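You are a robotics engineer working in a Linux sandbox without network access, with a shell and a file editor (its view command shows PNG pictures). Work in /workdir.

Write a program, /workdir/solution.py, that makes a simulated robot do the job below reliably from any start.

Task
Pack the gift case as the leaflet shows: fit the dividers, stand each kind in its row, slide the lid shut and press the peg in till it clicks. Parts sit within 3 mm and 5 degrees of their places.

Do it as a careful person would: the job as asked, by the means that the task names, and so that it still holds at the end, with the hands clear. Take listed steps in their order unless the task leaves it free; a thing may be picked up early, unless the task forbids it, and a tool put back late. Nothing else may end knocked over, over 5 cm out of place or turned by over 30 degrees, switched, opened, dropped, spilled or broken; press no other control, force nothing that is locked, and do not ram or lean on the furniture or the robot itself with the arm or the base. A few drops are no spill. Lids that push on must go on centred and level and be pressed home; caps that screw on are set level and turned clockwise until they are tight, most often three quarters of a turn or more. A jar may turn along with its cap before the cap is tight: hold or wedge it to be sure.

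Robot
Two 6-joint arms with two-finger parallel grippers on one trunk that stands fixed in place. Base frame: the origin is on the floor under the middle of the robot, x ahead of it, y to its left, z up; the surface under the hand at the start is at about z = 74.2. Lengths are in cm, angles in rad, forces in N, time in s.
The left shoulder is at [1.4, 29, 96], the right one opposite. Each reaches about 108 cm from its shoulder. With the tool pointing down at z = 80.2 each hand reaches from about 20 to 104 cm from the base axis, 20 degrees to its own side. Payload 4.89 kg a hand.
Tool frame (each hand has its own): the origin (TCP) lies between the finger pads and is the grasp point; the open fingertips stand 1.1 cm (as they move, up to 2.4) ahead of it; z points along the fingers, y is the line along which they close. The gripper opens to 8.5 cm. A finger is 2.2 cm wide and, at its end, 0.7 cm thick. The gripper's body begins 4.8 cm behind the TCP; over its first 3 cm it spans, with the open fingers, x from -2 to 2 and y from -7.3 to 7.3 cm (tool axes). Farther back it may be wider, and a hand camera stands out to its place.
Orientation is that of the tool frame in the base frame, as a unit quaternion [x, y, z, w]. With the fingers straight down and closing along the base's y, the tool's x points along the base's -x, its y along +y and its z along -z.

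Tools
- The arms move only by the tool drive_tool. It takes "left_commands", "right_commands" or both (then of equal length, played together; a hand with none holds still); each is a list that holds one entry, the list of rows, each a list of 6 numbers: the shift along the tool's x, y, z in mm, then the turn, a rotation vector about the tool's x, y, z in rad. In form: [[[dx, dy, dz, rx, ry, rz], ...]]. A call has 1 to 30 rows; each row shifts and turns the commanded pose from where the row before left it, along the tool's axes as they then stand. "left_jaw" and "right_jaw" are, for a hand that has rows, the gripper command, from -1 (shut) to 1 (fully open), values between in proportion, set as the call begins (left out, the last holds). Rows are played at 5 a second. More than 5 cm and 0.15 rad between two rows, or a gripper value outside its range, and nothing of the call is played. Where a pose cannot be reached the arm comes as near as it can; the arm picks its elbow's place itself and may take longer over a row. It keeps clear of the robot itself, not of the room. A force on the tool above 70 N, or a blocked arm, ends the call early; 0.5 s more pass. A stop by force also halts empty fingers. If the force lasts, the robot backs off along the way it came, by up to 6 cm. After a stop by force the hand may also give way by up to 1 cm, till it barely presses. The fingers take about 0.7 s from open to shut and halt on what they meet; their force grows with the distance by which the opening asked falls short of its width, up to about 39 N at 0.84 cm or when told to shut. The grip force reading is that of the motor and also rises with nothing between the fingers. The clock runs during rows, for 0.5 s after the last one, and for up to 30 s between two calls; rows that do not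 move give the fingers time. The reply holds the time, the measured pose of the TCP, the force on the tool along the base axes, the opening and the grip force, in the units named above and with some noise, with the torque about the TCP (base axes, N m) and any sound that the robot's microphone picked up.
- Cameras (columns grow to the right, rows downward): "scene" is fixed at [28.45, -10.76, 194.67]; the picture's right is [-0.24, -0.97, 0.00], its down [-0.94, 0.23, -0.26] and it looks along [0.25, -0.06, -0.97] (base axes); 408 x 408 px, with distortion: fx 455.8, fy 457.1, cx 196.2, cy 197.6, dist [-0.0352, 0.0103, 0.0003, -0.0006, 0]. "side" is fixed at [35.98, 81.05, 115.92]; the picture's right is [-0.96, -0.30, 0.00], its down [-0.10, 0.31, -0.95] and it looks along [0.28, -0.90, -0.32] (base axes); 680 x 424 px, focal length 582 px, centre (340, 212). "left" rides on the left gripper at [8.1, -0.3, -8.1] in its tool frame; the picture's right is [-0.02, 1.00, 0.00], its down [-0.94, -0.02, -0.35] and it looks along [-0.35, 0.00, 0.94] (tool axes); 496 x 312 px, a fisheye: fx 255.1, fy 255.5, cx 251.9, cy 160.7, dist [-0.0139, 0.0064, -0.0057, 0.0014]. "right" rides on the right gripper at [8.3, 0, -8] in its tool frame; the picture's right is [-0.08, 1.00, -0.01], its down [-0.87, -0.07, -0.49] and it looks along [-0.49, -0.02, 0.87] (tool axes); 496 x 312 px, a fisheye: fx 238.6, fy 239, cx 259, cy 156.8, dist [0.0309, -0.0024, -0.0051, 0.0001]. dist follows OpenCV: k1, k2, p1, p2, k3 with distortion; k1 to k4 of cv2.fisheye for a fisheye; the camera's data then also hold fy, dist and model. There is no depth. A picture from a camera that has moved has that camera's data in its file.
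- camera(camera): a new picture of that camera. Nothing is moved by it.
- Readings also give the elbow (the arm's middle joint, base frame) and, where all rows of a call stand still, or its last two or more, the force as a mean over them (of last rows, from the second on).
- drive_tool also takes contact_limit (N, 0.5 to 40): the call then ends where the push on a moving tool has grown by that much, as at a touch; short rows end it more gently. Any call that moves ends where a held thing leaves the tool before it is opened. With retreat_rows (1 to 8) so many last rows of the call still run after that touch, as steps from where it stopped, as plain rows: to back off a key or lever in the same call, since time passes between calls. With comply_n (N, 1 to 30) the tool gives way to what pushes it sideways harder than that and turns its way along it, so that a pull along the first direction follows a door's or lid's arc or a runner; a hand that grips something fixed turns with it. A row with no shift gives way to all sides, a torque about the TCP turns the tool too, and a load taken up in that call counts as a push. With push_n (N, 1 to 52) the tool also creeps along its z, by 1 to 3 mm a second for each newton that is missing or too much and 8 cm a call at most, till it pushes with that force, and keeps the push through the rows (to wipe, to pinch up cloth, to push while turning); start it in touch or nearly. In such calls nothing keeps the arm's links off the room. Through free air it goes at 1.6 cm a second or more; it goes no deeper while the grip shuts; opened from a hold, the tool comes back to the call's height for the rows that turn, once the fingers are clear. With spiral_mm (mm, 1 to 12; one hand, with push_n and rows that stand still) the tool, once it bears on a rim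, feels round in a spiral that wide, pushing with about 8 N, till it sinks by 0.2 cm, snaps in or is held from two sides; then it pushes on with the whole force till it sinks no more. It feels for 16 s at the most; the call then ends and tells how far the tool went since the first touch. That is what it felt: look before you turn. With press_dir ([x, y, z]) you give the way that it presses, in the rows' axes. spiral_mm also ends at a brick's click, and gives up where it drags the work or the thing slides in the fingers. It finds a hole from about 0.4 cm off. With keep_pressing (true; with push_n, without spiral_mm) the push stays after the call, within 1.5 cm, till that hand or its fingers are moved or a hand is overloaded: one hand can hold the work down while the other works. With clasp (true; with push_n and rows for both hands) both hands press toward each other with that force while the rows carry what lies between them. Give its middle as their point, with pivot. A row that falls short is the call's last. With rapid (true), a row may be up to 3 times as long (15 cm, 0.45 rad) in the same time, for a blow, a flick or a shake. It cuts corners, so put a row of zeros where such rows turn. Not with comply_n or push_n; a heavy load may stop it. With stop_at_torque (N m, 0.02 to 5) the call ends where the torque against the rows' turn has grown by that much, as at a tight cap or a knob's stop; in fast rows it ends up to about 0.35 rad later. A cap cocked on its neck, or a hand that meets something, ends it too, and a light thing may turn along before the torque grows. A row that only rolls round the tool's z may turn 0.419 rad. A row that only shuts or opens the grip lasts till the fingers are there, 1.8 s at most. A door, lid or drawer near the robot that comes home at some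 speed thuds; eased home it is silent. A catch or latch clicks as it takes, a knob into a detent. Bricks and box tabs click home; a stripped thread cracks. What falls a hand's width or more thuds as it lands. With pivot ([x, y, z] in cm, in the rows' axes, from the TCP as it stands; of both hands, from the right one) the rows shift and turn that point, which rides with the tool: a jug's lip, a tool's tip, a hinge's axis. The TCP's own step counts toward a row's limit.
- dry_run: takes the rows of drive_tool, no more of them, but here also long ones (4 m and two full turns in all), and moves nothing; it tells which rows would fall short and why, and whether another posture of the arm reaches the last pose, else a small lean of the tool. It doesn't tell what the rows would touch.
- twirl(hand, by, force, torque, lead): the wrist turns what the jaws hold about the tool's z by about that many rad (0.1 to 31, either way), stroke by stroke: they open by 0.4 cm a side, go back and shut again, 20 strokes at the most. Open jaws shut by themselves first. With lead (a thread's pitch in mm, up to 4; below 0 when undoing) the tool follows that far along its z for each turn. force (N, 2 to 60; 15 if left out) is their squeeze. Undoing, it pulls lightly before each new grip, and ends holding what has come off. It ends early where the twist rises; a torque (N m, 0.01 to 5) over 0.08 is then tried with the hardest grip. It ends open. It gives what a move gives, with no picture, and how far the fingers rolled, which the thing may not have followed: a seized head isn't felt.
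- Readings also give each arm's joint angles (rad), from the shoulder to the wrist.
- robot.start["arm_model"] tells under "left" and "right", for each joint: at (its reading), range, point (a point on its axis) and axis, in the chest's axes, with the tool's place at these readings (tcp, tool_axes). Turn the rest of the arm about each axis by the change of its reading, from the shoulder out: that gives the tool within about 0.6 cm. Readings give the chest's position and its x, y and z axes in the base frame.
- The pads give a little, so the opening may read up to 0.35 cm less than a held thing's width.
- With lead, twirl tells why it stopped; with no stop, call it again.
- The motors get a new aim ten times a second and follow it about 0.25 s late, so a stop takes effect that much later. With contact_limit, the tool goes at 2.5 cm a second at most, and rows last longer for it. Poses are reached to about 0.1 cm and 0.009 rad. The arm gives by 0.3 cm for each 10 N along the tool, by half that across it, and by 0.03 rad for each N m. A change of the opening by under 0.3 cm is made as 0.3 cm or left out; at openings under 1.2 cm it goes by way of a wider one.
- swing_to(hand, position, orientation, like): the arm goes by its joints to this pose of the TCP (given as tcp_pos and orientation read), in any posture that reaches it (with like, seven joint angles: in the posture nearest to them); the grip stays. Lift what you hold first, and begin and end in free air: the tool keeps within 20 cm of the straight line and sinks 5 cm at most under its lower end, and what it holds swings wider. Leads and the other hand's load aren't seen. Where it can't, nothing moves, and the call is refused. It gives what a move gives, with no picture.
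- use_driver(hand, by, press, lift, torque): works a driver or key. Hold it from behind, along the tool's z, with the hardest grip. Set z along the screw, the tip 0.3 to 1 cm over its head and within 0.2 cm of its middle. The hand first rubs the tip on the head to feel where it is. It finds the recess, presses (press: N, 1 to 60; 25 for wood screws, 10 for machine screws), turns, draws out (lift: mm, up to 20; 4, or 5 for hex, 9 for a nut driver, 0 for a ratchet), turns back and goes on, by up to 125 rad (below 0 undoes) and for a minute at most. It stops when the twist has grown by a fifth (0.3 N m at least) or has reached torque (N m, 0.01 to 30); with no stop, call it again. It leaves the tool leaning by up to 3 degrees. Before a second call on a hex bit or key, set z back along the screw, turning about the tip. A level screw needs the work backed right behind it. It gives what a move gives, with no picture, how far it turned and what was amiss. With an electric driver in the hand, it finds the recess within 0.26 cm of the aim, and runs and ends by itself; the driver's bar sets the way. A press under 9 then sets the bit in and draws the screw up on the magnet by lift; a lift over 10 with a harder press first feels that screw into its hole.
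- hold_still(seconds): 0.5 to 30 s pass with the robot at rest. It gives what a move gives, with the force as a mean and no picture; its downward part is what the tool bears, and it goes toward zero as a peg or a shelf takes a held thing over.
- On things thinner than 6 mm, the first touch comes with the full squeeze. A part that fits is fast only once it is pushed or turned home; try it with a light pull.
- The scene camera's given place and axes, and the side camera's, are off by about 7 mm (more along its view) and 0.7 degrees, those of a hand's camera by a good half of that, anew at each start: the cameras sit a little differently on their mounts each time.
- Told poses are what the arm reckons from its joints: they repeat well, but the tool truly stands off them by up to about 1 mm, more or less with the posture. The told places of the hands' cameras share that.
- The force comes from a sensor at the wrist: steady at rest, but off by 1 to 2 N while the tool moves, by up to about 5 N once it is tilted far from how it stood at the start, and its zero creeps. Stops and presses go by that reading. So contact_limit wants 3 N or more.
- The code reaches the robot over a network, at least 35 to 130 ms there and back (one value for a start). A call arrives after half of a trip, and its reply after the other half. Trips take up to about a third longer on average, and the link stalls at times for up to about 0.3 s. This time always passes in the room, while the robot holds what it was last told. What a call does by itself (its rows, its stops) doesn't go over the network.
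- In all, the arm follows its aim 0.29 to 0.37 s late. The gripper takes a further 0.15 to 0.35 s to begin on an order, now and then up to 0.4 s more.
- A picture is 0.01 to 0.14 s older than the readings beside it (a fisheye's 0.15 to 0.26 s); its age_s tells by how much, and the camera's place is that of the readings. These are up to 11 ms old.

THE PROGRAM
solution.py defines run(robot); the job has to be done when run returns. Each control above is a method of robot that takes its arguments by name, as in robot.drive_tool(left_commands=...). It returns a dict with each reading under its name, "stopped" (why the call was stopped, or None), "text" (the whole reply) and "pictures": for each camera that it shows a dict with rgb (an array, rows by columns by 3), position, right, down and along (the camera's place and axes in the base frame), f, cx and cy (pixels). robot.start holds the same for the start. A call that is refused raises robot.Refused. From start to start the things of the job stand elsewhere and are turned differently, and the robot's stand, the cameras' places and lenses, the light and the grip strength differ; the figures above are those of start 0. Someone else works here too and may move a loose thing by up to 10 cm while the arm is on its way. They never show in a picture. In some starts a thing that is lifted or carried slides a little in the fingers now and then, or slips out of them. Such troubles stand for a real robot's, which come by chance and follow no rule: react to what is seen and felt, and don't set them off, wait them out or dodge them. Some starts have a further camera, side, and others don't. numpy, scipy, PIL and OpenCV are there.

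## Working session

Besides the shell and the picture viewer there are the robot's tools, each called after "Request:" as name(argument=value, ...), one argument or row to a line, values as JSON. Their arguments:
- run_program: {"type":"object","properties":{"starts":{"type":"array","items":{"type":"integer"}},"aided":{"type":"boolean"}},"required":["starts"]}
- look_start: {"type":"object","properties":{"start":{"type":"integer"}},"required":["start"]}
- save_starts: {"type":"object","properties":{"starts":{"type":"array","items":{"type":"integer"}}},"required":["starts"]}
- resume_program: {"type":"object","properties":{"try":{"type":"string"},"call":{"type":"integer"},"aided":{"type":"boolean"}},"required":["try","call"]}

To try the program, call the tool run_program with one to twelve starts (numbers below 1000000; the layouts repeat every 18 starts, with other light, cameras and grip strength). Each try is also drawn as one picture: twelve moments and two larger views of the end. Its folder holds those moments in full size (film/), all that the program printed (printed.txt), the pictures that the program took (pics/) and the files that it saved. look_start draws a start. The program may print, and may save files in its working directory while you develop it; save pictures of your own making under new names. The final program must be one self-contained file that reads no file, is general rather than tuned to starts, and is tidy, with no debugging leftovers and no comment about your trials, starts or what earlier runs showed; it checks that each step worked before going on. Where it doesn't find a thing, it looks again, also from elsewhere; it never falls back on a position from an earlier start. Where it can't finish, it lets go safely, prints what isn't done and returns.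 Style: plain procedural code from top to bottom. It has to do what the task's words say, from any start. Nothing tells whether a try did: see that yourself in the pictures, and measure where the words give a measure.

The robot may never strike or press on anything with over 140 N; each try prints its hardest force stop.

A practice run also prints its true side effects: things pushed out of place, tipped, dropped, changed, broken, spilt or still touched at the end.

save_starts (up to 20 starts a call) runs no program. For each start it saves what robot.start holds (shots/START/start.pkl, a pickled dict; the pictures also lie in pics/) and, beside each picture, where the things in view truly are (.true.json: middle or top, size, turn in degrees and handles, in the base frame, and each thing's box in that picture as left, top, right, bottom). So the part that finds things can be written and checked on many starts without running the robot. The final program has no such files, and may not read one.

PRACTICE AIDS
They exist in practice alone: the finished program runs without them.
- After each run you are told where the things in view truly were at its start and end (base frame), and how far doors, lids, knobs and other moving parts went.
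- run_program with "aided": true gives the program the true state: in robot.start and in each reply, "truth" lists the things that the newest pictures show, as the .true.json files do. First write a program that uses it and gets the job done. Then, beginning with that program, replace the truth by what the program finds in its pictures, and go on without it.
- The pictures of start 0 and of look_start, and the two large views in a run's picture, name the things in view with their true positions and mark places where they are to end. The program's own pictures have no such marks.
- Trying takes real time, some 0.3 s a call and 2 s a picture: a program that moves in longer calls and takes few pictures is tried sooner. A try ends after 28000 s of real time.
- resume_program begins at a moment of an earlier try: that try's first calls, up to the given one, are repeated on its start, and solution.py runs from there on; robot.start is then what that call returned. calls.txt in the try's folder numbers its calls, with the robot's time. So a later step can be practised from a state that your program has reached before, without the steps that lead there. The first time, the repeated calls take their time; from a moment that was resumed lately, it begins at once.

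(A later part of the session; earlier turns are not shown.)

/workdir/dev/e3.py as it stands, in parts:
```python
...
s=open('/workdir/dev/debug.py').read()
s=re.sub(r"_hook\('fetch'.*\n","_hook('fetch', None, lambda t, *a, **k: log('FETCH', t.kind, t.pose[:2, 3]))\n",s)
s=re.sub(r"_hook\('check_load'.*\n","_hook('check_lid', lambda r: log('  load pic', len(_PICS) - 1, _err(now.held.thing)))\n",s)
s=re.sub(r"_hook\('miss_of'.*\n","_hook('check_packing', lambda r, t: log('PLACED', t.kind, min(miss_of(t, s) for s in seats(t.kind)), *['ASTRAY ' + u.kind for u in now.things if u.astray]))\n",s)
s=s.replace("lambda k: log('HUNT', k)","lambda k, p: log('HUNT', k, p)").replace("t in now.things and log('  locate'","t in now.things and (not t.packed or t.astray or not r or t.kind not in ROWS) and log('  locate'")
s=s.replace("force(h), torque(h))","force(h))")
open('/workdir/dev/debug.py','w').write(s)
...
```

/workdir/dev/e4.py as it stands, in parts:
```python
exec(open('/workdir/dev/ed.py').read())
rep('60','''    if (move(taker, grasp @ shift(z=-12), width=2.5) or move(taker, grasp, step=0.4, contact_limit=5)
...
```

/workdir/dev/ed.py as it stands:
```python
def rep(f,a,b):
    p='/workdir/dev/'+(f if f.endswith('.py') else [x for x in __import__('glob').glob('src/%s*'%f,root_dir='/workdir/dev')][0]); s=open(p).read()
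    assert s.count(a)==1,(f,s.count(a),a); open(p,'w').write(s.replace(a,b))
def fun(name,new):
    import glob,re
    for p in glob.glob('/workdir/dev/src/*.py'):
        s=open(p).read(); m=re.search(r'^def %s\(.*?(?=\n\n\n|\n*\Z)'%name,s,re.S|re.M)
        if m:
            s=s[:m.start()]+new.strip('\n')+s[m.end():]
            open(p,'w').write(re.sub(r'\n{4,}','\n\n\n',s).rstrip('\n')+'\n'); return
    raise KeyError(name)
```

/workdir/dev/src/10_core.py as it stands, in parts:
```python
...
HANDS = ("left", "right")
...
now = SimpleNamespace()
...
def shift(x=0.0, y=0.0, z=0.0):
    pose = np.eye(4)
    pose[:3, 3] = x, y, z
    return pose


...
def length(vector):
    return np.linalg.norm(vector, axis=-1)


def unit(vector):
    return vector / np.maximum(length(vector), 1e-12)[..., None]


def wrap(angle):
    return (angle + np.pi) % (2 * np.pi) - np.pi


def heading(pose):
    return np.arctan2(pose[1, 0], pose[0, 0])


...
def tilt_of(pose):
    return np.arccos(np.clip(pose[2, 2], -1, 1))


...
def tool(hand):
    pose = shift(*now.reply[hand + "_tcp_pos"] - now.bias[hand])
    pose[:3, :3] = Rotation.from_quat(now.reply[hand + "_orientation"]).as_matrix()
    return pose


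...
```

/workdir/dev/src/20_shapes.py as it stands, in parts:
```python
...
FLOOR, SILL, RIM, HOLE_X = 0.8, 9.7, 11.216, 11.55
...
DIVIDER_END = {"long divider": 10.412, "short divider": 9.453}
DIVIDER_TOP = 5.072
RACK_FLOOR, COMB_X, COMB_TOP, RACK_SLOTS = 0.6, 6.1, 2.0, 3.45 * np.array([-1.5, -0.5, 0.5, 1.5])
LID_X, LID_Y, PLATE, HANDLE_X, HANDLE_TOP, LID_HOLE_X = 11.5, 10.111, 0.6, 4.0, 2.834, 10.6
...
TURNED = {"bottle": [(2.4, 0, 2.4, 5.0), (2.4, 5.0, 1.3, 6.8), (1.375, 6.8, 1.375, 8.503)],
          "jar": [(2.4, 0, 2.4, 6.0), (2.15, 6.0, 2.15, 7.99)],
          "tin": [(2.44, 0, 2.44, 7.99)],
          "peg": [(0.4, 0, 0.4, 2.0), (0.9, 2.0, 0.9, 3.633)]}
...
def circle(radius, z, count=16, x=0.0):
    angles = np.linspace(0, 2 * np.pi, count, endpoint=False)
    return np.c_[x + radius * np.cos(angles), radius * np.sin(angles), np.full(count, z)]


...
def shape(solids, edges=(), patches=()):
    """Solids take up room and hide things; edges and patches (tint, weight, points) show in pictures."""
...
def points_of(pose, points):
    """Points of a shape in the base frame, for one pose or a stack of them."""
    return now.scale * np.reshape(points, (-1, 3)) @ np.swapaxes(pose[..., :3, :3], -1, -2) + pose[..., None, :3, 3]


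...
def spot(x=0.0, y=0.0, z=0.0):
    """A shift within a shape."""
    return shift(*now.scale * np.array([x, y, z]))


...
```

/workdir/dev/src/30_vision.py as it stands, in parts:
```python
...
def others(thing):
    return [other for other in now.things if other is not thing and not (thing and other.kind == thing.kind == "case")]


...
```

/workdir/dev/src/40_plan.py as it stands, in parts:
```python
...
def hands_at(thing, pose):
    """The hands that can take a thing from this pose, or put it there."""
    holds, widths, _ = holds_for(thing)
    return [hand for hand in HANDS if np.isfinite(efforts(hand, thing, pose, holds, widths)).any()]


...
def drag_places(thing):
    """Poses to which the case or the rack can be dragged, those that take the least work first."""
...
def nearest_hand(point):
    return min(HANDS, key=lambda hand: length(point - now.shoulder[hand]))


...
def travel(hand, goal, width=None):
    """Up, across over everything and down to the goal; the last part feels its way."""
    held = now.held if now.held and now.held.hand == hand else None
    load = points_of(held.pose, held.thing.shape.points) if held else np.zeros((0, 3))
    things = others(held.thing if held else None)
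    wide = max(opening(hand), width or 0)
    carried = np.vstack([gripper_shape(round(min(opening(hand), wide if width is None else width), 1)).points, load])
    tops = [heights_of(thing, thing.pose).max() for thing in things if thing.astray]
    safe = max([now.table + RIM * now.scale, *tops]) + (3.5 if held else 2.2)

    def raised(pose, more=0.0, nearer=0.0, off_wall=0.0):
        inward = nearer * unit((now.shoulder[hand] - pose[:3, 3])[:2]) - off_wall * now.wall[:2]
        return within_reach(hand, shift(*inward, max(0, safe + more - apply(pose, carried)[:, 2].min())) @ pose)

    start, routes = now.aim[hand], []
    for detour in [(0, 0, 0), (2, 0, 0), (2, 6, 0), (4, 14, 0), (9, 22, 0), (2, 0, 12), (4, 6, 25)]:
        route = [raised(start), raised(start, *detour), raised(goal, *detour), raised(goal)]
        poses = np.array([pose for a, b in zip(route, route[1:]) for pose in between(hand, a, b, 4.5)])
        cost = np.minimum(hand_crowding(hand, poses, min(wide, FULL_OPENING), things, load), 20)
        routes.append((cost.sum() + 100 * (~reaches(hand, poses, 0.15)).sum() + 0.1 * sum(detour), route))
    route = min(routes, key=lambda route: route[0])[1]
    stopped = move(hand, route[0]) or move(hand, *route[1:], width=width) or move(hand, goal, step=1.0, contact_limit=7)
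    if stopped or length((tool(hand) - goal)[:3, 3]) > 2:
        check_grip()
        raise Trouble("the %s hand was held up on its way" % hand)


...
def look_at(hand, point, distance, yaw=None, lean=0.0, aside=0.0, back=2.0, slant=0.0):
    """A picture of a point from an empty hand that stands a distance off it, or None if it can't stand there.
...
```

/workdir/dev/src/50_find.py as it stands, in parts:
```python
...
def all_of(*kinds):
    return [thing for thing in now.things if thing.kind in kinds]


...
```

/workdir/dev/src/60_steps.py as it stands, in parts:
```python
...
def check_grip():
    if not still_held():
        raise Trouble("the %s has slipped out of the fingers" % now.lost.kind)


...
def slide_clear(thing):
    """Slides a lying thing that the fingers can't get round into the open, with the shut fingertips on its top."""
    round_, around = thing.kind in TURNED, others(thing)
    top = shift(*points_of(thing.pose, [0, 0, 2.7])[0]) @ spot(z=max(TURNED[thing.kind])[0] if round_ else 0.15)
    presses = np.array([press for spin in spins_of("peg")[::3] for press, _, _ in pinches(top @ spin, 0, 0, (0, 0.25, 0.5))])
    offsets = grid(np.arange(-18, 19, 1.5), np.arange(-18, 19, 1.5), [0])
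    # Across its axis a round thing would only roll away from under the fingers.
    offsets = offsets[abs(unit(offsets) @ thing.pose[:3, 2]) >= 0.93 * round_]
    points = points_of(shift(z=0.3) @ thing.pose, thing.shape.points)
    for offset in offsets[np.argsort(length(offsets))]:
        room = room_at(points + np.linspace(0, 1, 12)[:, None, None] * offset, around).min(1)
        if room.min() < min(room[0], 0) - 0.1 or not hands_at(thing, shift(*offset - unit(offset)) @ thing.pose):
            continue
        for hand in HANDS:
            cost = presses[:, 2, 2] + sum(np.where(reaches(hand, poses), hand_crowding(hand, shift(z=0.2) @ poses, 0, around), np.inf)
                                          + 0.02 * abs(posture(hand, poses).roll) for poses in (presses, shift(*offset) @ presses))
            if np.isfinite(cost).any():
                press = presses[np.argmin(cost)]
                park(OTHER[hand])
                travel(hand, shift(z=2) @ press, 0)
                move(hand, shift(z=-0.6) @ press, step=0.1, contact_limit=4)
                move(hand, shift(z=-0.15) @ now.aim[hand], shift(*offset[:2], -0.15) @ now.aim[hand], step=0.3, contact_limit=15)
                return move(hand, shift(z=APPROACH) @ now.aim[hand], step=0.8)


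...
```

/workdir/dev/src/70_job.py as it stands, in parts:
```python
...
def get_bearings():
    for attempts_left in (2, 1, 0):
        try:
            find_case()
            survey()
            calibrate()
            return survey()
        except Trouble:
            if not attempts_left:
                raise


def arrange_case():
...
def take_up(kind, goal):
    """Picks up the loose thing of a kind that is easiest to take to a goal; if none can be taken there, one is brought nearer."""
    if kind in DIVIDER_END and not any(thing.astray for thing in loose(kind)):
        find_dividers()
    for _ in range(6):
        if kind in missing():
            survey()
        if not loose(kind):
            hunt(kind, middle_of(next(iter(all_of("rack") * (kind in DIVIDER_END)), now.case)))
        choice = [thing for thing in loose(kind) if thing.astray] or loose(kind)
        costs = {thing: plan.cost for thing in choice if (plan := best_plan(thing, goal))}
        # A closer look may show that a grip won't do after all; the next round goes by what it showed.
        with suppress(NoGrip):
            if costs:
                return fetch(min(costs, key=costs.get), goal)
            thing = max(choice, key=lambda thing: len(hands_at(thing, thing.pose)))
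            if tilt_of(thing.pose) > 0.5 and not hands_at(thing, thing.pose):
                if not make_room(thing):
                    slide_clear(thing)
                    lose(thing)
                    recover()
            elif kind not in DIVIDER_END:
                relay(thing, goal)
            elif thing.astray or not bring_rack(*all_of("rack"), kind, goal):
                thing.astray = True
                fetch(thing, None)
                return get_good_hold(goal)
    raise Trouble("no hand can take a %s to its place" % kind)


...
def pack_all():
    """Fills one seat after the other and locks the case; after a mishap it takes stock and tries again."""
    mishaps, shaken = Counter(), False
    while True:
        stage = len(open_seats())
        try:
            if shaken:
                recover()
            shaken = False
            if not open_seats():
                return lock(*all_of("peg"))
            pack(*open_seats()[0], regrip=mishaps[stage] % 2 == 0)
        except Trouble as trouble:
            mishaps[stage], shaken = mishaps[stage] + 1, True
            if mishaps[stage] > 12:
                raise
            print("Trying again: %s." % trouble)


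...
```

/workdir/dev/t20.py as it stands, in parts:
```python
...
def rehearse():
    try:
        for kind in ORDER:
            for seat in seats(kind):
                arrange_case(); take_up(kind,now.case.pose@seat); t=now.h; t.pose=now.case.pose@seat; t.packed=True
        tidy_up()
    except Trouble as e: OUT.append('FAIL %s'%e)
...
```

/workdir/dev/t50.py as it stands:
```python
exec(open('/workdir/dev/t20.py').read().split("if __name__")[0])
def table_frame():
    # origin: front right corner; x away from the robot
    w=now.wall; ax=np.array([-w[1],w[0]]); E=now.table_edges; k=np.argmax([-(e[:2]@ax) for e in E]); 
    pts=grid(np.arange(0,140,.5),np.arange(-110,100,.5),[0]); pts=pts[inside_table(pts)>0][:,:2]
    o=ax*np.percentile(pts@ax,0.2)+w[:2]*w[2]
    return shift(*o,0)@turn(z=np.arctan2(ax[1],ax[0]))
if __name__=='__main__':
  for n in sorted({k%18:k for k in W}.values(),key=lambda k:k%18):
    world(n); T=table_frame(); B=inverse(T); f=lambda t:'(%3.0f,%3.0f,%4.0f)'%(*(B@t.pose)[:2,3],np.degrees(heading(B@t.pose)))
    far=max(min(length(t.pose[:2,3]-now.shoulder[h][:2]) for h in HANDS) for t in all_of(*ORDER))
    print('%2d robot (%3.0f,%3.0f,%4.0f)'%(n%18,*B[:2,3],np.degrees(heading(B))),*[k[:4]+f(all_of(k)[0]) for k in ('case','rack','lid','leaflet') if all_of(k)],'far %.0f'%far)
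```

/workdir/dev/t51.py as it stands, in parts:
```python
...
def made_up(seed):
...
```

```bash
cd /workdir; grep -n "held up on its way\|except Trouble:" dev/src/*.py; cat > /tmp/e.py <<'EOF'
exec(open('/workdir/dev/ed.py').read())
rep('40','''    if stopped or length((tool(hand) - goal)[:3, 3]) > 2:
        raise Trouble''','''    if stopped or length((tool(hand) - goal)[:3, 3]) > 2:
        check_grip()
        raise Trouble''')
rep('70','''        except Trouble:
            mishaps[stage], shaken = mishaps[stage] + 1, True
            if mishaps[stage] > 12:
                raise
''','''        except Trouble as trouble:
            mishaps[stage], shaken = mishaps[stage] + 1, True
            if mishaps[stage] > 12:
                raise
            print("Trying again: %s." % trouble)
''')
EOF
python3 /tmp/e.py; grep -n -B2 -A1 "held up on its way\|Trying again" dev/src/*.py; cut -c1-260 v/r0.txt v/r1.txt | grep "drag"
```

```text
dev/src/40_plan.py:319:        raise Trouble("the %s hand was held up on its way" % hand)
dev/src/70_job.py:12:        except Trouble:
dev/src/70_job.py:168:        except Trouble:
dev/src/40_plan.py-318-    if stopped or length((tool(hand) - goal)[:3, 3]) > 2:
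dev/src/40_plan.py-319-        check_grip()
dev/src/40_plan.py:320:        raise Trouble("the %s hand was held up on its way" % hand)
dev/src/40_plan.py-321-
--
dev/src/70_job.py-170-            if mishaps[stage] > 12:
dev/src/70_job.py-171-                raise
dev/src/70_job.py:172:            print("Trying again: %s." % trouble)
dev/src/70_job.py-173-
1 from 7 stand (-55,62,-1) q -12 case (84,0,-11) far 90 | drag case [ 0. -0.] -69; relay peg [ 78. -31.]->[ 66. -11.] 61s
10 from 12 stand (-57,69,-0) q 75 case (87,-10,76) far 89 | drag case [-5. -0.] 23; relay bottle [69. -9.]->[62. 10.]; relay tin [ 73. -23.]->[ 65. -28.]; relay peg [ 80. -26.]->[68.  6.] 109s
14 from 2 stand (-54,67,11) q 92 case (79,-17,81) far 91 | drag case [-5.  0.] 11; relay tin [63. -6.]->[62.  2.] 101s
15 from 15 stand (-45,60,6) q -14 case (74,-1,-20) far 83 | drag case [-5.  -2.5] -23; relay tin [54. -1.]->[58. 20.]; relay peg [ 55. -22.]->[ 58. -18.] 104s
16 from 8 stand (-53,56,18) q 161 case (76,-14,143) far 96 | drag case [0.  2.5] 23; relay tin [ 45. -45.]->[ 55. -22.]; drag rack [-7.5  0. ] 0; relay peg [ 56. -41.]->[ 55. -21.]; drag rack [ 7.5 -0. ] 0 88s
101 from 7 stand (-60,70,1) q 186 case (89,-10,-175) far 98 | drag case [-10.   0.] 0; relay tin [68. -5.]->[72. 18.]; drag rack [-7.5  2.5] 0; relay peg [ 80. -39.]->[69.  6.]; drag rack [ 7.5 -2.5] 0 133s
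103 from 8 stand (-57,57,27) q -106 case (76,-28,-133) far 99 | drag rack [-2.5  0. ] 0; relay bottle [ 40. -55.]->[ 65. -12.] 59s
106 from 8 stand (-60,56,6) q 76 case (85,1,69) far 104 | drag case [ -2.5 -10. ] 23; relay bottle [ 61. -36.]->[ 65. -12.]; drag rack [-5.  0.] 0; relay tin [77. 31.]->[70. 10.]; relay peg [ 70. -33.]->[ 66. -11.]; drag rack [5. 0.] 0 91s
107 from 1 stand (-52,63,-12) q -17 case (74,18,-5) far 95 | drag case [-5. -5.] -46; relay jar [47. 46.]->[52. 35.]; relay bottle [55. 45.]->[58.  2.]; relay bottle [69. -5.]->[ 68. -10.]; relay bottle [84. 51.]->[75. -8.]; relay tin [87. 40.]->[82. -2.]; rel
111 from 6 stand (-53,71,10) q -107 case (76,-20,-117) far 92 | drag case [-5.  -2.5] 23; relay peg [ 72. -51.]->[68. -2.] 53s
113 from 7 stand (-49,63,17) q 102 case (73,-24,85) far 97 | drag case [-2.5  2.5] 11 50s
```

```bash
cd /workdir && sleep 570; wc -l v/r0.txt v/r1.txt; grep -h "FAIL\|HANDOVER" v/r0.txt v/r1.txt | cut -c1-400
```

```text
  38 v/r0.txt
  36 v/r1.txt
  74 total
```

```bash
cd /workdir && cat > dev/t52.py <<'EOF'
# made-up layouts: can the hands get the views that they need?
exec(open('/workdir/dev/t51.py').read().split("if __name__=='__main__':\n  for seed")[0])
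L=[]
def travel(h,p,w=None): L.append(np.degrees(np.arccos(-p[2,2])))
def take(h): return 1
R=[]
for seed in range(300):
    s=made_up(seed); top=points_of(now.case.pose,[0,0,RIM])[0]
    stands = [(19, 0, 0, 0), (17, 0, 0, -12), (17, 0, 0, 12), (13, 1.4, -0.2, 0), (16, 0, 0.6, 0), (9, 0, 0, 0), (13, -1.4, -0.2, 0)]
    n=[sum(bool(look_at(h,top,*st)) for st in stands) for h in HANDS]
    rack=all_of('rack')[0]; top = points_of(rack.pose, [0, 0, RACK_FLOOR + DIVIDER_TOP])[0]; hand = nearest_hand(top); out = top - now.shoulder[hand]
    v=look_at(hand, top, 11, wrap(2 * (heading(rack.pose) - np.arctan2(out[1], out[0])) + np.pi) / 2, back=-1)
    R.append((*n,L[-1] if v else -1))
    if min(n)<4 or not v: print(seed,s,n,v,'rack',rack.pose[:2,3].round())
R=np.array(R); print(np.percentile(R,[0,5,50,95,100],axis=0))
EOF
timeout 560 python3 dev/t52.py
```

```text
126 from 4 stand (-43,55,-29) q -106 case (57,38,-77) far 83 [7, 3] 1 rack [51. 69.]
147 from 0 stand (-43,55,-34) q 97 case (54,46,132) far 79 [7, 2] 1 rack [38. 74.]
225 from 9 stand (-55,70,31) q 195 case (69,-47,164) far 87 [3, 7] 1 rack [ 89. -25.]
257 from 12 stand (-45,64,34) q -6 case (59,-47,-40) far 79 [1, 7] 1 rack [ 78. -17.]
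[[ 1.    2.    0.  ]
 [ 7.    7.    0.  ]
 [ 7.    7.    0.  ]
 [ 7.    7.    6.88]
 [ 7.    7.   17.19]]
```

```bash
cd /workdir; pgrep -f t51.py | wc -l; wc -l v/r0.txt v/r1.txt; grep -h "FAIL\|HANDOVER" v/r0.txt v/r1.txt | cut -c1-400
```

```text
4
   47 v/r0.txt
   46 v/r1.txt
   93 total
38 from 3 stand (-56,67,4) q 162 case (82,-14,157) far 95 | drag case [-2.5  2.5] 23; HANDOVER; relay peg [ 74. -49.]->[68.  6.] 56s
39 from 3 stand (-57,63,8) q 165 case (82,-15,156) far 98 | drag case [-2.5  5. ] 23; FAIL no hand can take a short divider to its place 18s
43 from 8 stand (-60,54,-16) q -11 case (77,35,5) far 104 | drag case [-5.  0.] -46; relay tin [61. 31.]->[62. 20.]; FAIL the lid can't be brought within reach 95s
```

```bash
cd /workdir && cat > dev/t53.py <<'EOF'
exec(open('/workdir/dev/t51.py').read().split("if __name__=='__main__':\n  for seed")[0])
def plan_view():
    im=np.full((440,620,3),255,np.uint8); px=lambda p:np.int32(np.c_[310-4*p[:,1],560-4*p[:,0]])
    for t in now.things:
        for so in t.shape.solids: cv2.polylines(im,[cv2.convexHull(px(points_of(t.pose,so.points)))],True,{'leaflet':(0,150,0),'clutter':(150,150,150)}.get(t.kind,(0,0,0)),1)
    for h in HANDS: cv2.circle(im,tuple(map(int,px(now.shoulder[h][None])[0])),4*90,(255,180,180),1)
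    return im
if __name__=='__main__':
  ims=[]
  for seed in map(int,sys.argv[1:]):
    s=made_up(seed); OUT=[]; rehearse(); print(seed,s,OUT); ims.append(plan_view())
    for t in now.things:
        if t.kind in ('lid',*DIVIDER_END) and not t.packed: print('  ',t.kind,t.pose[:2,3],np.degrees(heading(t.pose)).round(),[length(t.pose[:2,3]-now.shoulder[h][:2]).round() for h in HANDS],hands_at(t,t.pose))
    r=all_of('rack')[0]; P=drag_places(r); print('   rack hands',hands_at(r,r.pose),len(P),(P[:12]-r.pose)[:,:2,3].tolist())
  cv2.imwrite('v/a.png',np.hstack(ims))
EOF
timeout 560 python3 dev/t53.py 39 43
```

```text
39 from 3 stand (-57,63,8) q 165 case (82,-15,156) far 98 ['drag case [-2.5  5. ] 23', 'FAIL no hand can take a short divider to its place']
   lid [ 95.62 -46.92] 113.0 [np.float64(126.0), np.float64(90.0)] ['right']
   short divider [96.18 13.55] 66.0 [np.float64(95.0), np.float64(106.0)] []
   short divider [99.43 12.16] 66.0 [np.float64(98.0), np.float64(108.0)] []
   rack hands ['left', 'right'] 22 [[0.0, -2.5], [2.5, 0.0], [2.5, -2.5], [2.5, 2.4999999999999982], [2.5, 4.999999999999998], [5.0, -2.5], [5.0, 4.999999999999998], [2.5, 7.499999999999998], [7.5, -2.5], [7.5, 2.4999999999999982], [5.0, 7.499999999999998], [10.0, 2.4999999999999982]]
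43 from 8 stand (-60,54,-16) q -11 case (77,35,5) far 104 ['drag case [-5.  0.] -46', 'relay tin [61. 31.]->[62. 20.]', "FAIL the lid can't be brought within reach"]
   rack hands ['left'] 136 [[0.0, 0.0], [0.0, 2.5], [-2.5, 0.0], [0.0, -2.5], [2.5, 0.0], [-2.5, -2.5], [2.5, -2.5], [-2.5, 2.5], [2.5, 2.5], [-5.0, 0.0], [5.0, 0.0], [0.0, 5.0]]
```

View /workdir/v/a.png

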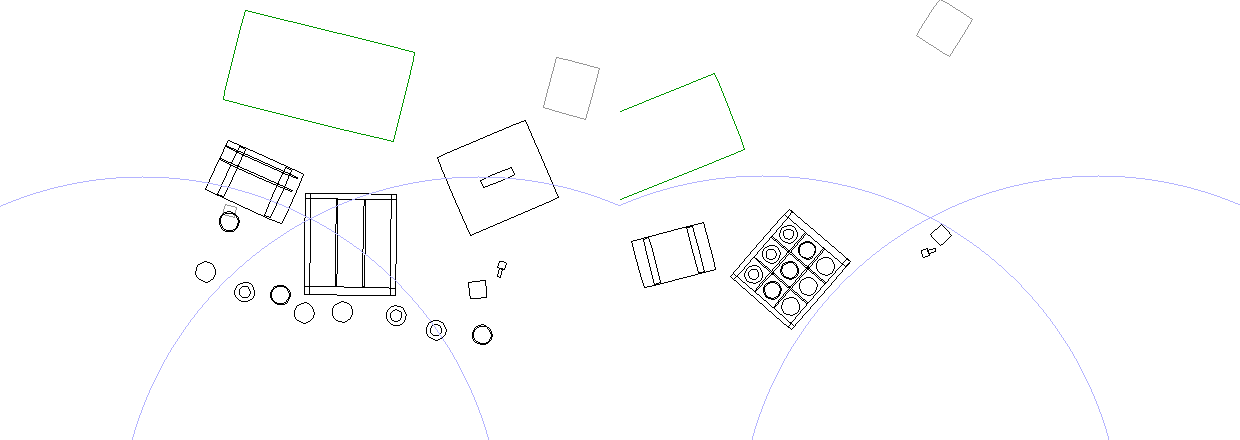

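```bash
cd /workdir; grep -h "FAIL\|HANDOVER" v/r0.txt v/r1.txt | cut -c1-300; cat v/r0.txt v/r1.txt | wc -l; grep -c 'kind == "lid") and not hands_at' dev/src/70_job.py; cat > /tmp/e.py <<'EOF'
exec(open('/workdir/dev/ed.py').read())
rep('60','''    """Slides a lying thing that the fingers can't get round into the open, with the shut fingertips on its top."""
    round_, around = thing.kind in TURNED, others(thing)
    top = shift(*points_of(thing.pose, [0, 0, 2.7])[0]) @ spot(z=max(TURNED[thing.kind])[0] if round_ else 0.15)
''','''    """Slides a lying thing to where the fingers can get round it, with the shut fingertips on its top."""
    round_, around = thing.kind in TURNED, others(thing)
    if thing.kind == "lid":
        top = shift(*thing.pose[:3, 3]) @ spot(*-8 * unit(thing.pose[:2, 3]), PLATE)
    else:
        top = shift(*points_of(thing.pose, [0, 0, 2.7])[0]) @ spot(z=max(TURNED[thing.kind])[0] if round_ else 0.15)
''')
rep('70','''            if tilt_of(thing.pose) > 0.5 and not hands_at(thing, thing.pose):''','''            if (tilt_of(thing.pose) > 0.5 or kind == "lid") and not hands_at(thing, thing.pose):''')
EOF
python3 /tmp/e.py; timeout 400 python3 dev/t51.py x 43 43 | head -1; grep -n "FETCH lid" -B3 -A3 runs/039_start405/log.txt | cut -c1-120; cat dev/resume.py | head -30
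```

```text
38 from 3 stand (-56,67,4) q 162 case (82,-14,157) far 95 | drag case [-2.5  2.5] 23; HANDOVER; relay peg [ 74. -49.]->[68.  6.] 56s
39 from 3 stand (-57,63,8) q 165 case (82,-15,156) far 98 | drag case [-2.5  5. ] 23; FAIL no hand can take a short divider to its place 18s
43 from 8 stand (-60,54,-16) q -11 case (77,35,5) far 104 | drag case [-5.  0.] -46; relay tin [61. 31.]->[62. 20.]; FAIL the lid can't be brought within reach 95s
148 from 9 stand (-55,61,-13) q 75 case (80,22,88) far 102 | drag case [2.5 0. ] 46; drag case [0. 0.] 0; drag case [0. 0.] 0; drag case [0. 0.] 0; drag case [0. 0.] 0; drag case [0. 0.] 0; drag case [0. 0.] 0; drag case [0. 0.] 0; drag case [0. 0.] 0; drag case [0. 0.] 0; drag case [0. 0.] 0; drag 
152 from 11 stand (-56,55,-4) q -78 case (76,13,-75) far 104 | FAIL the lid can't be brought within reach 54s
107
0
43 from 8 stand (-60,54,-16) q -11 case (77,35,5) far 104 | drag case [-5.  0.] -46; relay tin [61. 31.]->[62. 20.]; FAIL no lid 99s
198-1199.3   lower 0.06 [-0.3  -1.4   1.1   0.24 -0.12  0.04]
199-1208.7   case left pic 103 0.94 err [ 0.05  0.1  -0.08] yaw 0.4 tilt 0.0/0
200-1208.7 PLACED tin 0.10
201:1208.7 FETCH lid [104.78 -26.  ]
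202-1220.2   locate lid right pic 104 True 3.50 err [ 0.05  0.04 -0.05] yaw -0.2 tilt 0.0/0
203-1227.7   locate lid right pic 105 True 3.99 err [ 0.08  0.04 -0.05] yaw -0.3 tilt 0.0/0
204-1233.9  gripped lid right cost 3.07 w 1.94 1.98 slack 2.40 hold [-0.91  0.    3.31] [ 0.68  0.   -0.73]
# usage: resume.py RUN:PIC[:kind:x,y,z] ... -> writes dev/x_state.py (restore(robot) + run); prints the call numbers
exec(open('/workdir/dev/off.py').read())
import base64,zlib
S=[]
for a in sys.argv[1:]:
    a=a.split(':'); R=Run(a[0]); k=int(a[1]); st=dict(R.pics[k]['state']); st['start']={q:R.d['start'][q] for q in ('arm_model','chest position')}; st['time']=R.pics[k]['last']['time']
    st['lost']=(a[2],eval(a[3])) if len(a)>2 else None; S.append(st)
    print(a[0],'call',[int(l.split()[0]) for l in open(R.path+'/calls.txt') if 'camera' in l][k-len(R.pics)]-1)
open('/workdir/dev/x_state.py','w').write('''
def restore(robot):
    import base64, zlib, pickle
    st = min(pickle.loads(zlib.decompress(base64.b64decode(%r))), key=lambda st: abs(st['time'] - robot.start['time']))
    robot.start.update(st['start']); _begin0(robot)
    for key in ('scale', 'table', 'table_edges', 'table_colour', 'camera_fix', 'bias', 'balance', 'wall'): setattr(now, key, st.get(key, getattr(now, key, None)))
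    for (kind, pose, packed, form), (astray, fallen) in zip(st['things'], st['flags']):
        t = new_thing(kind, pose, form or (FALLEN if fallen else SEATED if packed else SHAPES)[kind]); t.packed, t.astray = packed, astray; now.things.append(t)
    now.case = all_of('case')[0]; now.aim = {h: tool(h) for h in HANDS}
    if st['lost']: now.lost = new_thing(st['lost'][0], shift(*st['lost'][1]))
_begin0, begin = begin, restore
def get_bearings():
    if now.lost: hunt(now.lost.kind, middle_of(now.lost))
'''%base64.b64encode(zlib.compress(pickle.dumps(S))))Traceback (most recent call last):
  File "/workdir/dev/t51.py", line 24, in <module>
    print(seed,s,'|','; '.join(OUT),'%.0fs'%(time.time()-t0),flush=True)
    ~~~~~^^^^^^^^^^^^^^^^^^^^^^^^^^^^^^^^^^^^^^^^^^^^^^^^^^^^^^^^^^^^^^^
BrokenPipeError: [Errno 32] Broken pipe
Exception ignored on flushing sys.stdout:
BrokenPipeError: [Errno 32] Broken pipe
```

```bash
cd /workdir && ls dev dev/src && grep ^148 v/r1.txt | head -20; diff <(cat dev/final_040.py) solution.py | head
```

```text
dev:
base0.py
build.sh
cal.pkl
cap.py
data.py
debug.py
drop.py
e1.py
e2.py
e3.py
e4.py
ed.py
final_040.py
lidlog.sh
m1.py
m2.py
m3.py
meas.py
mont.py
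off.py
p1.npy
rec.py
resume.py
src
src_bak10
src_bak4
src_bak5
src_bak6
src_bak7
src_bak8
src_bak9
strips.pkl
sv0.pkl
sv1.pkl
sv10.pkl
sv11.pkl
sv12.pkl
sv13.pkl
sv14.pkl
sv15.pkl
sv16.pkl
sv17.pkl
sv2.pkl
sv3.pkl
sv4.pkl
sv5.pkl
sv6.pkl
sv7.pkl
sv8.pkl
sv9.pkl
t1.py
t10.py
t11.py
t12.py
t13.py
t14.py
t15.py
t16.py
t17.py
t18.py
t19.py
t2.py
t20.py
t21.py
t22.py
t23.py
t24.py
t25.py
t26.py
t27.py
t28.py
t29.py
t2p.py
t3.py
t30.py
t31.py
t32.py
t33.py
t34.py
t35.py
t36.py
t37.py
t38.py
t39.py
t4.py
t40.py
t41.py
t42.py
t43.py
t44.py
t45.py
t46.py
t47.py
t48.py
t49.py
t5.py
t50.py
t51.py
t52.py
t53.py
t6.py
t7.py
t8.py
t9.py
tr.py
worlds.pkl
x1.py
x10.py
x11.py
x2.py
x3.py
x4.py
x5.py
x6.py
x7.py
x9.py
x_state.py
xp.py

dev/src:
10_core.py
20_shapes.py
30_vision.py
40_plan.py
50_find.py
55_locate.py
57_fallen.py
60_steps.py
70_job.py
148 from 9 stand (-55,61,-13) q 75 case (80,22,88) far 102 | drag case [2.5 0. ] 46; drag case [0. 0.] 0; drag case [0. 0.] 0; drag case [0. 0.] 0; drag case [0. 0.] 0; drag case [0. 0.] 0; drag case [0. 0.] 0; drag case [0. 0.] 0; drag case [0. 0.] 0; drag case [0. 0.] 0; drag case [0. 0.] 0; drag case [0. 0.] 0; drag case [0. 0.] 0; drag case [0. 0.] 0; FAIL the lid can't be brought within reach 285s
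```

```bash
cd /workdir && cat dev/build.sh; grep -n "^def " dev/src/70_job* dev/src/60_steps* dev/src/40_plan*; ps aux | grep python | head
```

```text
#!/bin/bash
# build.sh [final | extra files...]
cd /workdir
if [ "$1" = final ]; then cat dev/src/*.py > solution.py; else cat dev/src/*.py "$@" dev/debug.py > solution.py; fi
python3 -m py_compile solution.py && wc -l solution.py
dev/src/70_job.py:5:def get_bearings():
dev/src/70_job.py:17:def arrange_case():
dev/src/70_job.py:33:def bring_rack(rack, kind, goal):
dev/src/70_job.py:44:def take_up(kind, goal):
dev/src/70_job.py:74:def get_good_hold(goal):
dev/src/70_job.py:86:def open_seats():
dev/src/70_job.py:92:def check_packing(newest):
dev/src/70_job.py:104:def lock(peg):
dev/src/70_job.py:115:def rise():
dev/src/70_job.py:121:def recover():
dev/src/70_job.py:139:def pack(kind, seat, regrip):
dev/src/70_job.py:156:def pack_all():
dev/src/70_job.py:175:def tidy_up():
dev/src/70_job.py:191:def run(robot):
dev/src/60_steps.py:5:def lose(thing):
dev/src/60_steps.py:12:def plan_for(thing, goal, hands=HANDS):
dev/src/60_steps.py:19:def look_closely(hand, thing):
dev/src/60_steps.py:34:def short_of(grasp, distance):
dev/src/60_steps.py:40:def close_on(thing, plan):
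dev/src/60_steps.py:59:def note_held(hand, thing, hold, spin, origin):
dev/src/60_steps.py:66:def fetch(thing, goal):
dev/src/60_steps.py:86:def still_held():
dev/src/60_steps.py:94:def check_grip():
dev/src/60_steps.py:99:def check_lid():
dev/src/60_steps.py:111:def meeting_place():
dev/src/60_steps.py:115:def inspect_load():
dev/src/60_steps.py:138:def holding_at(pose):
dev/src/60_steps.py:143:def can_place(goal):
dev/src/60_steps.py:153:def plan_hand_over(goal):
dev/src/60_steps.py:178:def hand_over(goal):
dev/src/60_steps.py:197:def lower(hand, goal):
dev/src/60_steps.py:204:def let_go(pose):
dev/src/60_steps.py:213:def set_down(place):
dev/src/60_steps.py:224:def put_aside():
dev/src/60_steps.py:231:def relay(thing, goal=None, keep_clear=()):
dev/src/60_steps.py:246:def make_room(thing):
dev/src/60_steps.py:259:def slide_clear(thing):
dev/src/60_steps.py:287:def drag(thing, pose):
dev/src/60_steps.py:304:def bring_to(seat):
dev/src/60_steps.py:321:def press_on(hand, top, most):
dev/src/60_steps.py:339:def put_in(seat):
dev/src/60_steps.py:353:def give_way(load, along):
dev/src/60_steps.py:361:def feed_lid(pose, lift):
dev/src/60_steps.py:381:def slide_lid(seat):
dev/src/60_steps.py:403:def insert_peg(seat):
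dev/src/40_plan.py:9:def crowding(points, margins, things, least=0.1):
dev/src/40_plan.py:26:def hand_crowding(hand, poses, width, things, load=(), **limit):
dev/src/40_plan.py:35:def pinches(face, width, depth, pitches, offsets=(0,), awkward=0.0):
dev/src/40_plan.py:45:def corner_grip(height, width, pitch, yaw):
dev/src/40_plan.py:52:def usual_grips(kind):
dev/src/40_plan.py:85:def rescue_grips(kind):
dev/src/40_plan.py:111:def holds_for(thing):
dev/src/40_plan.py:117:def spins_of(kind):
dev/src/40_plan.py:123:def efforts(hand, thing, pose, holds, widths, slack=0.4, ignored=()):
dev/src/40_plan.py:144:def in_case(pose):
dev/src/40_plan.py:149:def way_out(thing, pose):
dev/src/40_plan.py:162:def hands_at(thing, pose):
dev/src/40_plan.py:168:def best_plan(thing, goal, start=None, hands=HANDS):
dev/src/40_plan.py:188:def riders(thing):
dev/src/40_plan.py:195:def note_moved(thing, pose):
dev/src/40_plan.py:201:def resting_pose(kind, lying=False):
dev/src/40_plan.py:208:def floor_room(thing, poses, things):
dev/src/40_plan.py:219:def free_places(thing, keep_clear=(), lying=False):
dev/src/40_plan.py:231:def drag_places(thing):
dev/src/40_plan.py:246:def seats(kind):
dev/src/40_plan.py:257:def miss_of(thing, seat):
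dev/src/40_plan.py:264:def sits_off(thing, grace=0.0):
dev/src/40_plan.py:268:def nearest_hand(point):
dev/src/40_plan.py:272:def hands_near(point):
dev/src/40_plan.py:276:def workable(pose, strict=False):
dev/src/40_plan.py:296:def travel(hand, goal, width=None):
dev/src/40_plan.py:323:def park(*hands):
dev/src/40_plan.py:330:def look_at(hand, point, distance, yaw=None, lean=0.0, aside=0.0, back=2.0, slant=0.0):
dev/src/40_plan.py:349:def free_hands(point):
agent    15680  0.0  0.0   4320  2648 ?        S    13:17   0:00 grep python
```

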